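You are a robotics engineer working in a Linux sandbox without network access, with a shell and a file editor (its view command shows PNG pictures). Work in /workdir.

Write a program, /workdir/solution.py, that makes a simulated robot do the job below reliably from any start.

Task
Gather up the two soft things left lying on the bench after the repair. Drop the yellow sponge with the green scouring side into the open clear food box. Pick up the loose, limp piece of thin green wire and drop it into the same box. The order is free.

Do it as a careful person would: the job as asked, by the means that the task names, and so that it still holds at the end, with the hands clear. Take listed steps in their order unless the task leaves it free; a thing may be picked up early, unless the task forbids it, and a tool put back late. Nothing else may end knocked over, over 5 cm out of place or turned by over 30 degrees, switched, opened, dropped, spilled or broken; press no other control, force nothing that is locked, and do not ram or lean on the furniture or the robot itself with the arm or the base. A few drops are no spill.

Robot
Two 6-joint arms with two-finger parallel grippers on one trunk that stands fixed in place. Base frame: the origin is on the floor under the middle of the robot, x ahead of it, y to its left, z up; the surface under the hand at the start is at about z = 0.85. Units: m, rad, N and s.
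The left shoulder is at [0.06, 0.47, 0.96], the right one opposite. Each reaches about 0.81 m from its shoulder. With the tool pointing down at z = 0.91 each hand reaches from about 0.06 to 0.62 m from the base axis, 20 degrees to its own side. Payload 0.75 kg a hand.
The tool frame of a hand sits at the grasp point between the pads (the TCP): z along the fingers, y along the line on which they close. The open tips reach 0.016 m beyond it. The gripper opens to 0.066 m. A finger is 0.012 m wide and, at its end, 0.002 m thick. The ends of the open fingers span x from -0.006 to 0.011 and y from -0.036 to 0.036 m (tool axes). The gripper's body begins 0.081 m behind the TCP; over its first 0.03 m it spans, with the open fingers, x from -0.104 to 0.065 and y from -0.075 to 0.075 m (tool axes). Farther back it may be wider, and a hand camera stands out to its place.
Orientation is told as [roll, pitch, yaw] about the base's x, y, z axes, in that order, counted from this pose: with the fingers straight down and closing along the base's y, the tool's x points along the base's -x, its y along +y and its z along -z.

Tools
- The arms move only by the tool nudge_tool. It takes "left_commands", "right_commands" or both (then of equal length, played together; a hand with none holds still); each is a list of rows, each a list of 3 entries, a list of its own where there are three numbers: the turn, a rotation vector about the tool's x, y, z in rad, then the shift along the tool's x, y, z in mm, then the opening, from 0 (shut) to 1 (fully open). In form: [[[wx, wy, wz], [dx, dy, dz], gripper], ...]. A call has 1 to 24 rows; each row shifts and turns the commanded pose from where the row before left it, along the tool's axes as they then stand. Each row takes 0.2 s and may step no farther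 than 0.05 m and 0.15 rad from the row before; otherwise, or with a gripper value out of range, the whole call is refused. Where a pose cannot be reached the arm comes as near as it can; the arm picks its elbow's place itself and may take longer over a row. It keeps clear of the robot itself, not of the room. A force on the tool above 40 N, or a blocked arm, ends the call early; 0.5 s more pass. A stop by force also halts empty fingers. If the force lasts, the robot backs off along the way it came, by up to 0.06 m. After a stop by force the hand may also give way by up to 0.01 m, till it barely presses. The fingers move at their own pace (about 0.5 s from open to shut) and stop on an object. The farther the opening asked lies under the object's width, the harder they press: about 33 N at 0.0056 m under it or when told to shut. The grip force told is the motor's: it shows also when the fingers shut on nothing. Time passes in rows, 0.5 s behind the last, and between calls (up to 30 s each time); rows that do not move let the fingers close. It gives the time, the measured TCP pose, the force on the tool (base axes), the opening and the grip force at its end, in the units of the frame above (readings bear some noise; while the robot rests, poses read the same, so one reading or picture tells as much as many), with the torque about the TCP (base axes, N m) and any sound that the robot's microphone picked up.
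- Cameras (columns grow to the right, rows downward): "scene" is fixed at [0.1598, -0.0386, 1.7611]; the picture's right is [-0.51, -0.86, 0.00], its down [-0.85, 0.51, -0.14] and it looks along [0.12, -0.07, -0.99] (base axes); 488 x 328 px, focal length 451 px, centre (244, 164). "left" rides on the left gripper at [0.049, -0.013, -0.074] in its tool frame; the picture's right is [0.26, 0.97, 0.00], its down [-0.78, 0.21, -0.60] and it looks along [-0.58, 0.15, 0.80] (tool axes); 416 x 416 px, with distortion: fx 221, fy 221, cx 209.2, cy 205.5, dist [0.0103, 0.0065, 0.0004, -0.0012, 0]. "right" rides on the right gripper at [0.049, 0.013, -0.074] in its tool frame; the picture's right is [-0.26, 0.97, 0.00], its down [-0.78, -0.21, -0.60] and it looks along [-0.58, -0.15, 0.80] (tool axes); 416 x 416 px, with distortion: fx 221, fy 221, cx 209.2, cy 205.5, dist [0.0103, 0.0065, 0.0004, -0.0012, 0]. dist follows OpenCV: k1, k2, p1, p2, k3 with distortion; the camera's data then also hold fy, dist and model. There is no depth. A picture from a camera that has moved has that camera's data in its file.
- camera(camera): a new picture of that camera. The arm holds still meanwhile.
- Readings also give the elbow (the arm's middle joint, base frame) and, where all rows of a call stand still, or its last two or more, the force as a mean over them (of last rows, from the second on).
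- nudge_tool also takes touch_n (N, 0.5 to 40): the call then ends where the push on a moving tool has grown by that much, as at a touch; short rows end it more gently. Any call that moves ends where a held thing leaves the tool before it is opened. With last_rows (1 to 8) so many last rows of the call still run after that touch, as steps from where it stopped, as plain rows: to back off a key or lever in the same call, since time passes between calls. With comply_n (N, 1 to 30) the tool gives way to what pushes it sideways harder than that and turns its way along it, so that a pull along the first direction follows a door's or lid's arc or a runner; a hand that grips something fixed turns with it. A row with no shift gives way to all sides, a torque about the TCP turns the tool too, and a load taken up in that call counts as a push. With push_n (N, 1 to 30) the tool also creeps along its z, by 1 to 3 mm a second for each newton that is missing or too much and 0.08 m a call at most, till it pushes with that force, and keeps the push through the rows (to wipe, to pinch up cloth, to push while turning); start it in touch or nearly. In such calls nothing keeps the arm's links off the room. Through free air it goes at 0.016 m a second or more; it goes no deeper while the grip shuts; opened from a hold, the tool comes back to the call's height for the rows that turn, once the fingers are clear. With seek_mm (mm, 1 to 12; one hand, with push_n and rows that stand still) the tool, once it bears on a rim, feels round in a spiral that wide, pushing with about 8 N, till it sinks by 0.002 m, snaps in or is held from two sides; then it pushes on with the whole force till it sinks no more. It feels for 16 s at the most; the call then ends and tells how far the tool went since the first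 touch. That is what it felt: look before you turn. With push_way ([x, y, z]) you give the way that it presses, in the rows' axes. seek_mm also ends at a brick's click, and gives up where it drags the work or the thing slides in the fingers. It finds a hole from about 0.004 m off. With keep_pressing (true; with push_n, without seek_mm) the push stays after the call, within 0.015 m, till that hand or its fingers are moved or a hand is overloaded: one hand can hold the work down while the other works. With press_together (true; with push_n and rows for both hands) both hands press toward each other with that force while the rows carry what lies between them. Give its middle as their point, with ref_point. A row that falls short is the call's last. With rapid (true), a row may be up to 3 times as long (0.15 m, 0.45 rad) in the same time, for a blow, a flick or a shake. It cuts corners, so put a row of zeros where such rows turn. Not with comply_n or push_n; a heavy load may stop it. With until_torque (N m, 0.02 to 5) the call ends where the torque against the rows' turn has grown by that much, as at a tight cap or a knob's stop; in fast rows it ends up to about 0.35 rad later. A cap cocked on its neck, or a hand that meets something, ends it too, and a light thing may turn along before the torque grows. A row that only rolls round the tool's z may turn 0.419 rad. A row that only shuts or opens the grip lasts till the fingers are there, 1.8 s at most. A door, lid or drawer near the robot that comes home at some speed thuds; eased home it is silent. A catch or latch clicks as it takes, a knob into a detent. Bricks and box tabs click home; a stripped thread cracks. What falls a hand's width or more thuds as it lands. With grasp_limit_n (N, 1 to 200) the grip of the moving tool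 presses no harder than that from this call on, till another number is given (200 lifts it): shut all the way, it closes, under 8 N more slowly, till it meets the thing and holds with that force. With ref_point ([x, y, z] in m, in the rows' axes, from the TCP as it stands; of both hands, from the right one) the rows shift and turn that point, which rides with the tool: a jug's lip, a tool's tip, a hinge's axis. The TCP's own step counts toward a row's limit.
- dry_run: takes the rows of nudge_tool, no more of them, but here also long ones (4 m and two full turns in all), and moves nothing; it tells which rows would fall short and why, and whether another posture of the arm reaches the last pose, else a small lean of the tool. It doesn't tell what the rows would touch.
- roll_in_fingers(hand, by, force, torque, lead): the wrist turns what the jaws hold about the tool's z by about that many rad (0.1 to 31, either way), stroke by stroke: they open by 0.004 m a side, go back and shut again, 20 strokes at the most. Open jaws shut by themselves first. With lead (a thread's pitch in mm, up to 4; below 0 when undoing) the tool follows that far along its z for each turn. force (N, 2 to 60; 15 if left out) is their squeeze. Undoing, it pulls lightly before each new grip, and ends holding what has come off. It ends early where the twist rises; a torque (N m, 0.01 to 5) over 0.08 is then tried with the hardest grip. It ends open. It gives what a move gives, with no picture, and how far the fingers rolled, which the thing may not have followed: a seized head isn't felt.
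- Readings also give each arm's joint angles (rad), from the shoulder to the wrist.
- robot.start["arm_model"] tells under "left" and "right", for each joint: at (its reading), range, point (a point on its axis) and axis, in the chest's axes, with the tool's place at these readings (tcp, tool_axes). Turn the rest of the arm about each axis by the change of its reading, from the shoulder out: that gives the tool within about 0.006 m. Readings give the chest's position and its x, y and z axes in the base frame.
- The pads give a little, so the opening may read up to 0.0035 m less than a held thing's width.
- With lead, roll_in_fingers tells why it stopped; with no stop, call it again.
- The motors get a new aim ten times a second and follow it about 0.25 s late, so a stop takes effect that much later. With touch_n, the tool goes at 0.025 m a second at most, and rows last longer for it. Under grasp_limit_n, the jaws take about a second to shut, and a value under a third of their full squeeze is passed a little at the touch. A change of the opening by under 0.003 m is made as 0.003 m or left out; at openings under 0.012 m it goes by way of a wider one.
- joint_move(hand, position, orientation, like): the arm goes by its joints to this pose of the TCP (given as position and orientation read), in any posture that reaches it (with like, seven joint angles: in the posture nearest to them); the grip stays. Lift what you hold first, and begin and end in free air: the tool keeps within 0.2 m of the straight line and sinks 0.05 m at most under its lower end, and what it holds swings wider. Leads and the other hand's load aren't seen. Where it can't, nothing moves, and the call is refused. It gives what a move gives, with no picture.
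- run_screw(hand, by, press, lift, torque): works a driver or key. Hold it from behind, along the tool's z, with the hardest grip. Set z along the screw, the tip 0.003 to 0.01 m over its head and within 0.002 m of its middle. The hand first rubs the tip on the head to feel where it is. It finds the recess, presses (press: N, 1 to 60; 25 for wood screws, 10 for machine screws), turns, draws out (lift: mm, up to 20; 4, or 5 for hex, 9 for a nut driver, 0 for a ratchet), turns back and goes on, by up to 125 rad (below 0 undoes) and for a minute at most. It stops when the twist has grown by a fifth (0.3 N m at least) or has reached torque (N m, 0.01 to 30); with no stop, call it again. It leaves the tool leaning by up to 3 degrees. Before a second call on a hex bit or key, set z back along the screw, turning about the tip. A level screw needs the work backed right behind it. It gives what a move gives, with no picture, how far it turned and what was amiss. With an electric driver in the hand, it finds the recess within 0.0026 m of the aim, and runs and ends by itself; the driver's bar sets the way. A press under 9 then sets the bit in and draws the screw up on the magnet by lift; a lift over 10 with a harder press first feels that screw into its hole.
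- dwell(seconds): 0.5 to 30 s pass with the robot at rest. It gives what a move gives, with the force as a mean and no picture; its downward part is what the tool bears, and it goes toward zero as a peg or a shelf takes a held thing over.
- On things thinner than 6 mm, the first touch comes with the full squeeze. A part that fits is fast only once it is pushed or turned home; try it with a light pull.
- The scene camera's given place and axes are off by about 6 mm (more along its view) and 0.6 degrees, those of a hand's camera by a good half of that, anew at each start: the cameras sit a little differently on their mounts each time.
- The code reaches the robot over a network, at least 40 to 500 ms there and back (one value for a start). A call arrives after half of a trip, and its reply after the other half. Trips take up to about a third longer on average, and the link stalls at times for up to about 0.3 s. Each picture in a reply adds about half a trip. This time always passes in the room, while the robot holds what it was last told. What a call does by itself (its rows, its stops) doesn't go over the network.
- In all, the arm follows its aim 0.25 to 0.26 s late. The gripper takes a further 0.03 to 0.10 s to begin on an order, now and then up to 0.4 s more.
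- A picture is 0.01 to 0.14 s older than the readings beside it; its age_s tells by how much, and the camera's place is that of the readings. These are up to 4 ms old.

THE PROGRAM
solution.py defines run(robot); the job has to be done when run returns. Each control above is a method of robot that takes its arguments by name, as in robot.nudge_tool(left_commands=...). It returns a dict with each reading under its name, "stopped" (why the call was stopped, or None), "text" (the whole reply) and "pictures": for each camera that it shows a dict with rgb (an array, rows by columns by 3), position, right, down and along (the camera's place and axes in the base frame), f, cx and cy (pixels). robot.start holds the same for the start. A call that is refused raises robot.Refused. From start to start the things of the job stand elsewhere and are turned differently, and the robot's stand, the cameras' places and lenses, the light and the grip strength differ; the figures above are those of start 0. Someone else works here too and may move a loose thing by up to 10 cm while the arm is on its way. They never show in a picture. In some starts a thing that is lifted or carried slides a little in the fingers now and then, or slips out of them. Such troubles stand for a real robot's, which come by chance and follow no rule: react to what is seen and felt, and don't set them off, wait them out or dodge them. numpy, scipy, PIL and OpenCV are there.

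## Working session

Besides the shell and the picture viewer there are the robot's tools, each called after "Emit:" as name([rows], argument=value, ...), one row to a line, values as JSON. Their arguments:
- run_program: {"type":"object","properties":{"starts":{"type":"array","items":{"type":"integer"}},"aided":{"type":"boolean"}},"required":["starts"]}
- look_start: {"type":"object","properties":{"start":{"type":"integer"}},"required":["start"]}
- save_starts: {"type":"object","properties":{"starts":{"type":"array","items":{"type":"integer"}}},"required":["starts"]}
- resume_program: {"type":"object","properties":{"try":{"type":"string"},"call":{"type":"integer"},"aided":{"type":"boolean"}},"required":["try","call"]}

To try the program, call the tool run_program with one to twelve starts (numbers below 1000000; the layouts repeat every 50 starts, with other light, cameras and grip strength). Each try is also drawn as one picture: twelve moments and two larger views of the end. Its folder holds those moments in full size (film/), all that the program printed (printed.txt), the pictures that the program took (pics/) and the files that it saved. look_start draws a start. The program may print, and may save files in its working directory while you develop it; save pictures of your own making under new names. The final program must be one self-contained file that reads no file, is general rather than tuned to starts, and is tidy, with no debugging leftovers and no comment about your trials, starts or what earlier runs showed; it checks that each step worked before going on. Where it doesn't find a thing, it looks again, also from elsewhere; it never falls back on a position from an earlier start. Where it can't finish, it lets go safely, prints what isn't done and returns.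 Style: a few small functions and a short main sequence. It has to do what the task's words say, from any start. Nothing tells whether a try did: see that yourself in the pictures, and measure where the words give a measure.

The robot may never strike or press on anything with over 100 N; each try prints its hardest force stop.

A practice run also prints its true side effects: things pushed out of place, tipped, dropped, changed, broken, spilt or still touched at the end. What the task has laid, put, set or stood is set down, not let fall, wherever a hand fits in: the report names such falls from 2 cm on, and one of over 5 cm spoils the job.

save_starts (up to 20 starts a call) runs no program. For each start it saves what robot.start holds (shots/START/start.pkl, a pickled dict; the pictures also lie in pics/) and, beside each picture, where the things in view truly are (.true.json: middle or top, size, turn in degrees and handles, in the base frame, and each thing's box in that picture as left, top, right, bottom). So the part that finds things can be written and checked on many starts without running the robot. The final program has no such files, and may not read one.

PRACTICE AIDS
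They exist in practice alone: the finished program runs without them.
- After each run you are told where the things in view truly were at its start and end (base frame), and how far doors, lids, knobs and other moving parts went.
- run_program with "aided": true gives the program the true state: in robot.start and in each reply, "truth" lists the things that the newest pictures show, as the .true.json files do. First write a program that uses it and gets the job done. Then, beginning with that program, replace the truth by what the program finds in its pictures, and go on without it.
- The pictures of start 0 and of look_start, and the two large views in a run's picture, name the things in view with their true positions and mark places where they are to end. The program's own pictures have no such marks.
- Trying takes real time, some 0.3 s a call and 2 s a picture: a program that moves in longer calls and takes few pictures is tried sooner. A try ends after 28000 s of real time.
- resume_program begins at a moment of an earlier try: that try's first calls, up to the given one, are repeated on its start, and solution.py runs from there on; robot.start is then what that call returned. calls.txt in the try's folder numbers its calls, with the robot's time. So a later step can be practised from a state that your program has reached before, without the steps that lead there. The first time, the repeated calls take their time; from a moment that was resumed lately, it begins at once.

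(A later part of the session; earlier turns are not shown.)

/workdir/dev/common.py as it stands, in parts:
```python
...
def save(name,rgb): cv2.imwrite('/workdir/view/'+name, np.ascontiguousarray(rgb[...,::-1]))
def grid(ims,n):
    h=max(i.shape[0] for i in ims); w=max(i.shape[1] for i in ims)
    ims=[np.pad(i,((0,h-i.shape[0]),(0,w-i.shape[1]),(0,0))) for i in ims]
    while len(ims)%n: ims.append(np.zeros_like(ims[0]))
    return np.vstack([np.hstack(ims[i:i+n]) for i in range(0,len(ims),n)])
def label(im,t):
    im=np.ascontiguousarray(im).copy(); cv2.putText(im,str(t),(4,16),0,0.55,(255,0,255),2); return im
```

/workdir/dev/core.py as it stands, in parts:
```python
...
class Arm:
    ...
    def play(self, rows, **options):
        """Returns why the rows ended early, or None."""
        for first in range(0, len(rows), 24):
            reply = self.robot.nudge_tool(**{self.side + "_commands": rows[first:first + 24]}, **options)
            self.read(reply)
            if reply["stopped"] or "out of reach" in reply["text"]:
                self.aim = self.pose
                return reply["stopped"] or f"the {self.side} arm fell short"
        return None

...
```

Emit:
run_program(starts=[9010,9011,9012,9013,9014,9015,9016,9017,9018,9019,9020,9021])

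```text
start 9010: the program ran to its end; ended at 127 s after 81 calls; force stops 0; side effects: none; picture: runs/085_start9010/film.png
truly, at the start (base frame, m): sponge middle [0.368, -0.311, 0.866]; food box middle [0.375, 0.056, 0.88], turned 32.0 degrees; green wire middle [0.513, -0.118, 0.851]
truly, at the end (base frame, m): sponge middle [0.378, 0.06, 0.872]; food box middle [0.375, 0.056, 0.88], turned 32.0 degrees; throttle slider middle [0.587, -0.492, 0.892], slid to -0.0 (shut 0.0, open 0.04); transmitter power switch middle [0.595, -0.538, 0.892], slid to 0.0 (shut 0.0, open 0.012); steering wheel middle [0.607, -0.6, 0.894], turned to 45.0 degrees (shut 0.0, open 90.0)
truly, parts that move: throttle slider slides from 0 (shut) to 40 (open) mm: -0 at the start, -0 to -0 on the way, -0 at the end; transmitter power switch slides from 0 (shut) to 12 (open) mm: 0 at the start, 0 to 0 on the way, 0 at the end; steering wheel turns from 0 (shut) to 90 (open) degrees: 45 at the start, 45 to 45 on the way, 45 at the end; front left wheel turns from 0 (shut) to 360 (open) degrees: -0 at the start, -0 to -0 on the way, -0 at the end; suspension arm turns from 0 (shut) to 7 (open) degrees: -0 at the start, -0 to -0 on the way, -0 at the end; servo lead turns from 0 (shut) to 50 (open) degrees: -0 at the start, -0 to -0 on the way, 0 at the end; steering knuckle turns from 0 (shut) to 16 (open) degrees: 0 at the start, 0 to 0 on the way, 0 at the end; motor fan turns from 0 (shut) to 360 (open) degrees: -0 at the start, -0 to -0 on the way, -0 at the end
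Starting over: the wire does not lie where it was sighted

start 9011: the program ran to its end; ended at 100 s after 83 calls; force stops 0; side effects: none; picture: runs/085_start9011/film.png
truly, at the start (base frame, m): sponge middle [0.498, -0.34, 0.866]; food box middle [0.381, -0.115, 0.88], turned -89.0 degrees; green wire middle [0.513, -0.218, 0.851]; used cable tie middle [0.581, 0.563, 0.852], turned -70.0 degrees; used cable tie middle [0.612, 0.552, 0.852], turned -20.0 degrees; used cable tie middle [0.641, 0.542, 0.852], turned 30.0 degrees; spare shock absorber middle [0.605, 0.637, 0.856], turned -78.0 degrees; car stand middle [0.69, 0.43, 0.876], turned 0.0 degrees; spare shock absorber middle [0.663, 0.591, 0.856], turned -23.0 degrees; spare wheel middle [0.565, 0.735, 0.863], turned -50.0 degrees; spare wheel middle [0.645, 0.7, 0.863], turned 30.0 degrees; front left wheel middle [0.687, -0.152, 0.88], turned to -0.0 degrees (shut 0.0, open 360.0); servo lead middle [0.72, -0.213, 0.861], turned to -0.0 degrees (shut 0.0, open 50.0); servo lead middle [0.735, -0.205, 0.888], turned to 0.0 degrees (shut 0.0, open 50.0); rally car shell middle [0.752, -0.343, 0.89], turned -27.0 degrees; suspension arm middle [0.714, -0.129, 0.874], turned to -0.0 degrees (shut 0.0, open 7.0)
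truly, at the end (base frame, m): sponge middle [0.38, -0.114, 0.872]; food box middle [0.381, -0.115, 0.88], turned -89.0 degrees; throttle slider middle [0.587, -0.592, 0.892], slid to -0.0 (shut 0.0, open 0.04); transmitter power switch middle [0.595, -0.638, 0.892], slid to 0.0 (shut 0.0, open 0.012); used cable tie middle [0.581, 0.563, 0.852], turned -70.0 degrees; spare wheel middle [0.565, 0.735, 0.863], turned -50.0 degrees; spare shock absorber middle [0.605, 0.637, 0.856], turned -78.0 degrees; steering wheel middle [0.607, -0.7, 0.894], turned to 45.0 degrees (shut 0.0, open 90.0); used cable tie middle [0.612, 0.552, 0.852], turned -20.0 degrees
truly, parts that move: front left wheel turns from 0 (shut) to 360 (open) degrees: -0 at the start, -0 to -0 on the way, -0 at the end; servo lead turns from 0 (shut) to 50 (open) degrees: -0 at the start, -0 to -0 on the way, -0 at the end; servo lead turns from 0 (shut) to 50 (open) degrees: 0 at the start, 0 to 0 on the way, 0 at the end; suspension arm turns from 0 (shut) to 7 (open) degrees: -0 at the start, -0 to -0 on the way, -0 at the end; steering wheel turns from 0 (shut) to 90 (open) degrees: 45 at the start, 45 to 45 on the way, 45 at the end; suspension arm turns from 0 (shut) to 7 (open) degrees: -0 at the start, -0 to -0 on the way, -0 at the end; suspension arm turns from 0 (shut) to 7 (open) degrees: -0 at the start, -0 to -0 on the way, -0 at the end; front right wheel turns from 0 (shut) to 360 (open) degrees: 0 at the start, 0 to 0 on the way, 0 at the end

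start 9012: the program ran to its end; ended at 95 s after 76 calls; force stops 0; side effects: none; picture: runs/085_start9012/film.png
truly, at the start (base frame, m): sponge middle [0.448, -0.282, 0.866]; food box middle [0.351, -0.019, 0.88], turned -124.0 degrees; green wire middle [0.463, -0.168, 0.851]; front left wheel middle [0.637, -0.102, 0.88], turned to -0.0 degrees (shut 0.0, open 360.0)
truly, at the end (base frame, m): sponge middle [0.35, -0.02, 0.872]; food box middle [0.351, -0.019, 0.88], turned -124.0 degrees; green wire middle [0.333, -0.016, 0.855]; throttle slider middle [0.537, -0.542, 0.892], slid to -0.0 (shut 0.0, open 0.04); transmitter power switch middle [0.545, -0.588, 0.892], slid to 0.0 (shut 0.0, open 0.012); steering wheel middle [0.557, -0.65, 0.894], turned to 45.0 degrees (shut 0.0, open 90.0); radio transmitter middle [0.596, -0.6, 0.893], turned -90.0 degrees
truly, parts that move: front left wheel turns from 0 (shut) to 360 (open) degrees: -0 at the start, -0 to -0 on the way, -0 at the end; throttle slider slides from 0 (shut) to 40 (open) mm: -0 at the start, -0 to -0 on the way, -0 at the end; transmitter power switch slides from 0 (shut) to 12 (open) mm: 0 at the start, 0 to 0 on the way, 0 at the end; steering wheel turns from 0 (shut) to 90 (open) degrees: 45 at the start, 45 to 45 on the way, 45 at the end; suspension arm turns from 0 (shut) to 7 (open) degrees: -0 at the start, -0 to -0 on the way, -0 at the end; servo lead turns from 0 (shut) to 50 (open) degrees: -0 at the start, -0 to -0 on the way, -0 at the end; servo lead turns from 0 (shut) to 50 (open) degrees: 0 at the start, 0 to 0 on the way, 0 at the end; steering knuckle turns from 0 (shut) to 16 (open) degrees: 0 at the start, 0 to 0 on the way, 0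 at the end

start 9013: the program ran to its end; ended at 103 s after 73 calls; force stops 0; side effects: none; picture: runs/085_start9013/film.png
truly, at the start (base frame, m): sponge middle [0.396, -0.332, 0.866]; food box middle [0.369, 0.021, 0.88], turned -90.0 degrees; green wire middle [0.513, -0.168, 0.851]
truly, at the end (base frame, m): sponge middle [0.369, 0.025, 0.872]; food box middle [0.369, 0.021, 0.88], turned -90.0 degrees; throttle slider middle [0.587, -0.542, 0.892], slid to -0.0 (shut 0.0, open 0.04); transmitter power switch middle [0.595, -0.588, 0.892], slid to 0.0 (shut 0.0, open 0.012); steering wheel middle [0.607, -0.65, 0.894], turned to 45.0 degrees (shut 0.0, open 90.0)
truly, parts that move: throttle slider slides from 0 (shut) to 40 (open) mm: -0 at the start, -0 to -0 on the way, -0 at the end; transmitter power switch slides from 0 (shut) to 12 (open) mm: 0 at the start, 0 to 0 on the way, 0 at the end; steering wheel turns from 0 (shut) to 90 (open) degrees: 45 at the start, 45 to 45 on the way, 45 at the end; front left wheel turns from 0 (shut) to 360 (open) degrees: -0 at the start, -0 to -0 on the way, -0 at the end; suspension arm turns from 0 (shut) to 7 (open) degrees: -0 at the start, -0 to -0 on the way, -0 at the end; servo lead turns from 0 (shut) to 50 (open) degrees: -0 at the start, -0 to -0 on the way, -0 at the end; steering knuckle turns from 0 (shut) to 16 (open) degrees: 0 at the start, 0 to 0 on the way, 0 at the end; front right wheel turns from 0 (shut) to 360 (open) degrees: 0 at the start, 0 to 0 on the way, 0 at the end

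start 9014: the program ran to its end; ended at 102 s after 75 calls; force stops 0; side effects: none; picture: runs/085_start9014/film.png
truly, at the start (base frame, m): sponge middle [0.321, -0.31, 0.866]; food box middle [0.379, -0.036, 0.88], turned -148.0 degrees; green wire middle [0.513, -0.168, 0.851]; front left wheel middle [0.687, -0.102, 0.88], turned to -0.0 degrees (shut 0.0, open 360.0)
truly, at the end (base frame, m): sponge middle [0.385, -0.033, 0.872]; food box middle [0.379, -0.036, 0.88], turned -148.0 degrees; throttle slider middle [0.587, -0.542, 0.892], slid to -0.0 (shut 0.0, open 0.04); transmitter power switch middle [0.595, -0.588, 0.892], slid to 0.0 (shut 0.0, open 0.012); steering wheel middle [0.607, -0.65, 0.894], turned to 45.0 degrees (shut 0.0, open 90.0)
truly, parts that move: front left wheel turns from 0 (shut) to 360 (open) degrees: -0 at the start, -0 to -0 on the way, -0 at the end; transmitter power switch slides from 0 (shut) to 12 (open) mm: 0 at the start, 0 to 0 on the way, 0 at the end; steering wheel turns from 0 (shut) to 90 (open) degrees: 45 at the start, 45 to 45 on the way, 45 at the end; suspension arm turns from 0 (shut) to 7 (open) degrees: -0 at the start, -0 to -0 on the way, -0 at the end; servo lead turns from 0 (shut) to 50 (open) degrees: -0 at the start, -0 to -0 on the way, -0 at the end; servo lead turns from 0 (shut) to 50 (open) degrees: 0 at the start, 0 to 0 on the way, 0 at the end; steering knuckle turns from 0 (shut) to 16 (open) degrees: 0 at the start, 0 to 0 on the way, 0 at the end; front right wheel turns from 0 (shut) to 360 (open) degrees: 0 at the start, 0 to 0 on the way, 0 at the end

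start 9015: the program ran to its end; ended at 109 s after 76 calls; force stops 0; side effects: none; picture: runs/085_start9015/film.png
truly, at the start (base frame, m): sponge middle [0.318, -0.284, 0.866]; food box middle [0.389, -0.01, 0.88], turned -127.0 degrees; green wire middle [0.513, -0.118, 0.851]
truly, at the end (base frame, m): sponge middle [0.391, -0.007, 0.872]; food box middle [0.389, -0.01, 0.88], turned -127.0 degrees; throttle slider middle [0.587, -0.492, 0.892], slid to -0.0 (shut 0.0, open 0.04); transmitter power switch middle [0.595, -0.538, 0.892], slid to 0.0 (shut 0.0, open 0.012); steering wheel middle [0.607, -0.6, 0.894], turned to 45.0 degrees (shut 0.0, open 90.0)
truly, parts that move: steering wheel turns from 0 (shut) to 90 (open) degrees: 45 at the start, 45 to 45 on the way, 45 at the end; front left wheel turns from 0 (shut) to 360 (open) degrees: -0 at the start, -0 to -0 on the way, -0 at the end; suspension arm turns from 0 (shut) to 7 (open) degrees: -0 at the start, -0 to -0 on the way, -0 at the end; servo lead turns from 0 (shut) to 50 (open) degrees: -0 at the start, -0 to -0 on the way, -0 at the end; servo lead turns from 0 (shut) to 50 (open) degrees: 0 at the start, 0 to 0 on the way, 0 at the end; suspension arm turns from 0 (shut) to 7 (open) degrees: -0 at the start, -0 to -0 on the way, -0 at the end; steering knuckle turns from 0 (shut) to 16 (open) degrees: 0 at the start, 0 to 0 on the way, 0 at the end; front right wheel turns from 0 (shut) to 360 (open) degrees: 0 at the start, 0 to 0 on the way, 0 at the end

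start 9016: the program ran to its end; ended at 686 s after 476 calls; force stops 0; side effects: none; picture: runs/085_start9016/film.png
truly, at the start (base frame, m): sponge middle [0.562, -0.335, 0.866]; food box middle [0.518, 0.024, 0.88], turned -172.0 degrees; green wire middle [0.563, -0.218, 0.851]
truly, at the end (base frame, m): sponge middle [0.541, 0.029, 0.897]; food box middle [0.518, 0.024, 0.88], turned -171.0 degrees; green wire middle [0.529, 0.023, 0.855]; throttle slider middle [0.637, -0.592, 0.892], slid to -0.0 (shut 0.0, open 0.04)
truly, parts that move: front left wheel turns from 0 (shut) to 360 (open) degrees: -0 at the start, -0 to -0 on the way, -0 at the end; suspension arm turns from 0 (shut) to 7 (open) degrees: -0 at the start, -0 to -0 on the way, -0 at the end; pickup wheel turns from 0 (shut) to 360 (open) degrees: -0 at the start, -0 to -0 on the way, -0 at the end; steering knuckle turns from 0 (shut) to 16 (open) degrees: 0 at the start, 0 to 0 on the way, 0 at the end; front right wheel turns from 0 (shut) to 360 (open) degrees: 0 at the start, 0 to 0 on the way, 0 at the end; servo lead turns from 0 (shut) to 50 (open) degrees: -0 at the start, -0 to -0 on the way, 0 at the end; suspension arm turns from 0 (shut) to 7 (open) degrees: -0 at the start, -0 to -0 on the way, -0 at the end; throttle slider slides from 0 (shut) to 40 (open) mm: -0 at the start, -0 to -0 on the way, -0 at the end
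Starting over: the sponge does not lie where it was sighted
Starting over: the sponge is in the box, but not well in
Starting over: the sponge does not lie where it was sighted
Starting over: the sponge does not lie where it was sighted
Starting over: the sponge does not lie where it was sighted
Starting over: the sponge is in the box, but not well in
Starting over: the sponge is in the box, but not well in
Starting over: the sponge does not lie where it was sighted
Starting over: the sponge is in the box, but not well in
Starting over: the sponge is in the box, but not well in
Starting over: the sponge is in the box, but not well in
Starting over: the sponge is in the box, but not well in
Starting over: the sponge is in the box, but not well in
Starting over: the sponge does not lie where it was sighted
Starting over: the sponge does not lie where it was sighted
Starting over: the sponge does not lie where it was sighted
Starting over: the sponge is in the box, but not well in
Starting over: the sponge is in the box, but not well in
Starting over: the sponge is in the box, but not well in
Starting over: the sponge does not lie where it was sighted
Starting over: the sponge does not lie where it was sighted
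Starting over: the sponge is in the box, but not well in
Not done: the sponge was not seen in the box.

start 9017: the program ran to its end; ended at 171 s after 133 calls; force stops 0; side effects: none; picture: runs/085_start9017/film.png
truly, at the start (base frame, m): sponge middle [0.332, -0.184, 0.866]; food box middle [0.391, 0.098, 0.88], turned -14.0 degrees; green wire middle [0.513, -0.118, 0.851]
truly, at the end (base frame, m): sponge middle [0.392, 0.098, 0.872]; food box middle [0.391, 0.098, 0.88], turned -14.0 degrees; green wire middle [0.377, 0.1, 0.855]; throttle slider middle [0.587, -0.492, 0.892], slid to -0.0 (shut 0.0, open 0.04); transmitter power switch middle [0.595, -0.538, 0.892], slid to 0.0 (shut 0.0, open 0.012); steering wheel middle [0.607, -0.6, 0.894], turned to 45.0 degrees (shut 0.0, open 90.0)
truly, parts that move: transmitter power switch slides from 0 (shut) to 12 (open) mm: 0 at the start, 0 to 0 on the way, 0 at the end; steering wheel turns from 0 (shut) to 90 (open) degrees: 45 at the start, 45 to 45 on the way, 45 at the end; front left wheel turns from 0 (shut) to 360 (open) degrees: -0 at the start, -0 to -0 on the way, -0 at the end; servo lead turns from 0 (shut) to 50 (open) degrees: -0 at the start, -0 to -0 on the way, -0 at the end; servo lead turns from 0 (shut) to 50 (open) degrees: 0 at the start, 0 to 0 on the way, 0 at the end; suspension arm turns from 0 (shut) to 7 (open) degrees: -0 at the start, -0 to -0 on the way, -0 at the end; motor fan turns from 0 (shut) to 360 (open) degrees: -0 at the start, -0 to -0 on the way, -0 at the end; rear left wheel turns from 0 (shut) to 360 (open) degrees: -0 at the start, -0 to -0 on the way, -0 at the end

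start 9018: the program ran to its end; ended at 99 s after 72 calls; force stops 0; side effects: none; picture: runs/085_start9018/film.png
truly, at the start (base frame, m): sponge middle [0.343, -0.278, 0.866]; food box middle [0.303, 0.042, 0.88], turned -151.0 degrees; green wire middle [0.463, -0.168, 0.851]; front left wheel middle [0.637, -0.102, 0.88], turned to -0.0 degrees (shut 0.0, open 360.0); pickup wheel middle [0.693, 0.156, 0.878], turned to -0.0 degrees (shut 0.0, open 360.0)
truly, at the end (base frame, m): sponge middle [0.307, 0.041, 0.872]; food box middle [0.303, 0.04, 0.88], turned -152.0 degrees; throttle slider middle [0.537, -0.542, 0.892], slid to -0.0 (shut 0.0, open 0.04); transmitter power switch middle [0.545, -0.588, 0.892], slid to 0.0 (shut 0.0, open 0.012); steering wheel middle [0.557, -0.65, 0.894], turned to 45.0 degrees (shut 0.0, open 90.0); radio transmitter middle [0.596, -0.6, 0.893], turned -90.0 degrees; marker cone middle [0.555, -0.755, 0.871], turned -90.0 degrees; marker cone middle [0.515, -0.825, 0.871], turned -67.0 degrees
truly, parts that move: front left wheel turns from 0 (shut) to 360 (open) degrees: -0 at the start, -0 to -0 on the way, -0 at the end; pickup wheel turns from 0 (shut) to 360 (open) degrees: -0 at the start, -0 to -0 on the way, -0 at the end; suspension arm turns from 0 (shut) to 7 (open) degrees: -0 at the start, -0 to -0 on the way, -0 at the end; servo lead turns from 0 (shut) to 50 (open) degrees: -0 at the start, -0 to -0 on the way, -0 at the end; servo lead turns from 0 (shut) to 50 (open) degrees: 0 at the start, 0 to 0 on the way, 0 at the end; steering knuckle turns from 0 (shut) to 16 (open) degrees: 0 at the start, 0 to 0 on the way, 0 at the end; front right wheel turns from 0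 (shut) to 360 (open) degrees: 0 at the start, 0 to 0 on the way, 0 at the end; rear left wheel turns from 0 (shut) to 360 (open) degrees: -0 at the start, -0 to -0 on the way, -0 at the end

start 9019: the program ran to its end; ended at 170 s after 129 calls; force stops 1, the hardest at 40 N; side effects: none; picture: runs/085_start9019/film.png
truly, at the start (base frame, m): sponge middle [0.43, -0.369, 0.866]; food box middle [0.432, 0.081, 0.88], turned -24.0 degrees; green wire middle [0.513, -0.168, 0.851]
truly, at the end (base frame, m): sponge middle [0.488, 0.131, 0.872]; food box middle [0.486, 0.132, 0.88], turned -23.0 degrees; green wire middle [0.491, 0.134, 0.855]; throttle slider middle [0.587, -0.542, 0.892], slid to -0.0 (shut 0.0, open 0.04); transmitter power switch middle [0.595, -0.588, 0.892], slid to 0.0 (shut 0.0, open 0.012); steering wheel middle [0.607, -0.65, 0.894], turned to 45.0 degrees (shut 0.0, open 90.0)
truly, parts that move: front left wheel turns from 0 (shut) to 360 (open) degrees: -0 at the start, -0 to -0 on the way, -0 at the end; servo lead turns from 0 (shut) to 50 (open) degrees: -0 at the start, -0 to -0 on the way, -0 at the end; servo lead turns from 0 (shut) to 50 (open) degrees: 0 at the start, 0 to 0 on the way, 0 at the end; suspension arm turns from 0 (shut) to 7 (open) degrees: -0 at the start, -0 to -0 on the way, -0 at the end; steering knuckle turns from 0 (shut) to 16 (open) degrees: 0 at the start, 0 to 0 on the way, 0 at the end; front right wheel turns from 0 (shut) to 360 (open) degrees: 0 at the start, 0 to 0 on the way, 0 at the end; motor fan turns from 0 (shut) to 360 (open) degrees: -0 at the start, -0 to -0 on the way, -0 at the end; rear left wheel turns from 0 (shut) to 360 (open) degrees: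 -0 at the start, -0 to -0 on the way, -0 at the end

start 9020: the program ran to its end; ended at 194 s after 159 calls; force stops 0; side effects: none; picture: runs/085_start9020/film.png
truly, at the start (base frame, m): sponge middle [0.391, -0.209, 0.866]; food box middle [0.366, 0.138, 0.88], turned 129.0 degrees; green wire middle [0.463, -0.118, 0.851]; throttle slider middle [0.537, -0.492, 0.892], slid to -0.0 (shut 0.0, open 0.04); transmitter power switch middle [0.545, -0.538, 0.892], slid to 0.0 (shut 0.0, open 0.012); steering wheel middle [0.557, -0.6, 0.894], turned to 45.0 degrees (shut 0.0, open 90.0); radio transmitter middle [0.596, -0.55, 0.893], turned -90.0 degrees; pickup wheel middle [0.693, 0.206, 0.878], turned to -0.0 degrees (shut 0.0, open 360.0); car stand middle [0.64, 0.53, 0.876], turned 0.0 degrees
truly, at the end (base frame, m): sponge middle [0.368, 0.136, 0.872]; food box middle [0.366, 0.138, 0.88], turned 129.0 degrees; throttle slider middle [0.537, -0.492, 0.892], slid to -0.0 (shut 0.0, open 0.04); transmitter power switch middle [0.545, -0.538, 0.892], slid to 0.0 (shut 0.0, open 0.012); steering wheel middle [0.557, -0.6, 0.894], turned to 45.0 degrees (shut 0.0, open 90.0); radio transmitter middle [0.596, -0.55, 0.893], turned -90.0 degrees; marker cone middle [0.555, -0.705, 0.871], turned -90.0 degrees; marker cone middle [0.515, -0.775, 0.871], turned -67.0 degrees
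truly, parts that move: throttle slider slides from 0 (shut) to 40 (open) mm: -0 at the start, -0 to -0 on the way, -0 at the end; transmitter power switch slides from 0 (shut) to 12 (open) mm: 0 at the start, 0 to 0 on the way, 0 at the end; steering wheel turns from 0 (shut) to 90 (open) degrees: 45 at the start, 45 to 45 on the way, 45 at the end; pickup wheel turns from 0 (shut) to 360 (open) degrees: -0 at the start, -0 to -0 on the way, -0 at the end; front left wheel turns from 0 (shut) to 360 (open) degrees: -0 at the start, -0 to -0 on the way, -0 at the end; suspension arm turns from 0 (shut) to 7 (open) degrees: -0 at the start, -0 to -0 on the way, -0 at the end; suspension arm turns from 0 (shut) to 7 (open) degrees: -0 at the start, -0 to -0 on the way, -0 at the end; motor fan turns from 0 (shut) to 360 (open) degrees: -0 at the start, -0 to -0 on the way, -0 at the end
Starting over: the sponge has been moved

start 9021: the program ran to its end; ended at 94 s after 74 calls; force stops 0; side effects: none; picture: runs/085_start9021/film.png
truly, at the start (base frame, m): sponge middle [0.33, -0.28, 0.866]; food box middle [0.368, 0.002, 0.88], turned 3.0 degrees; green wire middle [0.513, -0.168, 0.851]
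truly, at the end (base frame, m): sponge middle [0.37, 0.002, 0.872]; food box middle [0.368, 0.002, 0.88], turned 3.0 degrees; throttle slider middle [0.587, -0.542, 0.892], slid to -0.0 (shut 0.0, open 0.04); transmitter power switch middle [0.595, -0.588, 0.892], slid to 0.0 (shut 0.0, open 0.012); steering wheel middle [0.607, -0.65, 0.894], turned to 45.0 degrees (shut 0.0, open 90.0)
truly, parts that move: throttle slider slides from 0 (shut) to 40 (open) mm: -0 at the start, -0 to -0 on the way, -0 at the end; transmitter power switch slides from 0 (shut) to 12 (open) mm: 0 at the start, 0 to 0 on the way, 0 at the end; steering wheel turns from 0 (shut) to 90 (open) degrees: 45 at the start, 45 to 45 on the way, 45 at the end; front left wheel turns from 0 (shut) to 360 (open) degrees: -0 at the start, -0 to -0 on the way, -0 at the end; suspension arm turns from 0 (shut) to 7 (open) degrees: -0 at the start, -0 to -0 on the way, -0 at the end; servo lead turns from 0 (shut) to 50 (open) degrees: -0 at the start, -0 to -0 on the way, -0 at the end; servo lead turns from 0 (shut) to 50 (open) degrees: 0 at the start, 0 to 0 on the way, 0 at the end; suspension arm turns from 0 (shut) to 7 (open) degrees: -0 at the start, -0 to -0 on the way, -0 at the end
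```

```bash
cd /workdir/dev; cat > seq2.py <<'E'
import sys; from common import *
k=float(sys.argv[1]); run=sys.argv[2]; lo,hi=int(sys.argv[3]),int(sys.argv[4]); ims=[]
for p in sorted(glob.glob(f'/workdir/runs/{run}/pics/*.png')):
    n=int(os.path.basename(p)[:3])
    if not lo<=n<=hi: continue
    im=cv2.imread(p)[...,::-1]
    if 'scene' in p: im=im[:, 110:438]
    s=k*416/im.shape[1]
    ims.append(label(cv2.resize(im,None,fx=s,fy=s,interpolation=cv2.INTER_AREA),os.path.basename(p)[:5]))
save(sys.argv[5] if len(sys.argv)>5 else 'a.png',grid(ims,int(1600/416/k)))
E
ls ../runs/085_start9016/pics/*.png | xargs -n1 basename | head -32 | tr '\n' ' '; python3 seq2.py 0.62 085_start9016 40 110 a.png; python3 seq2.py 0.5 085_start9019 1 300 b.png; sed -n 40,85p ../runs/085_start9016/calls.txt | sed 's/nudge_tool/n/' | tr '\n' ';'
```

```text
000_left.png 000_right.png 000_scene.png 006_scene.png 009_right.png 011_right.png 013_right.png 017_right.png 024_right.png 027_scene.png 038_right.png 041_right.png 045_scene.png 048_right.png 050_right.png 053_right.png 056_right.png 067_right.png 078_scene.png 093_right.png 097_scene.png 100_left.png 105_right.png 107_right.png 109_right.png 111_right.png 116_right.png 119_right.png 122_scene.png 124_left.png 129_right.png 131_right.png 40 61.3 s n;41 61.4 s camera;42 63.9 s n;43 63.9 s camera;44 65.2 s n;45 66.0 s n;46 66.0 s camera;47 67.2 s n;48 67.9 s n;49 68.7 s n;50 69.4 s n;51 70.2 s n;52 71.0 s n;53 71.7 s n;54 72.5 s n;55 73.2 s n;56 73.3 s camera;57 74.4 s n;58 75.3 s n;59 76.0 s n;60 77.4 s n;61 79.2 s n;62 84.7 s n;63 86.8 s n;64 87.5 s n;65 87.6 s camera;66 88.7 s n;67 89.4 s n;68 90.2 s n;69 91.2 s n;70 92.1 s n;71 92.9 s n;72 94.7 s n;73 95.7 s n;74 96.7 s n;75 98.5 s n;76 99.2 s n;77 100.6 s n;78 100.7 s camera;79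 105.2 s n;80 106.0 s joint_move;81 106.0 s camera;82 112.1 s n;83 112.2 s camera;84 116.4 s n;85 117.2 s joint_move;xargs: basename: terminated by signal 13
```

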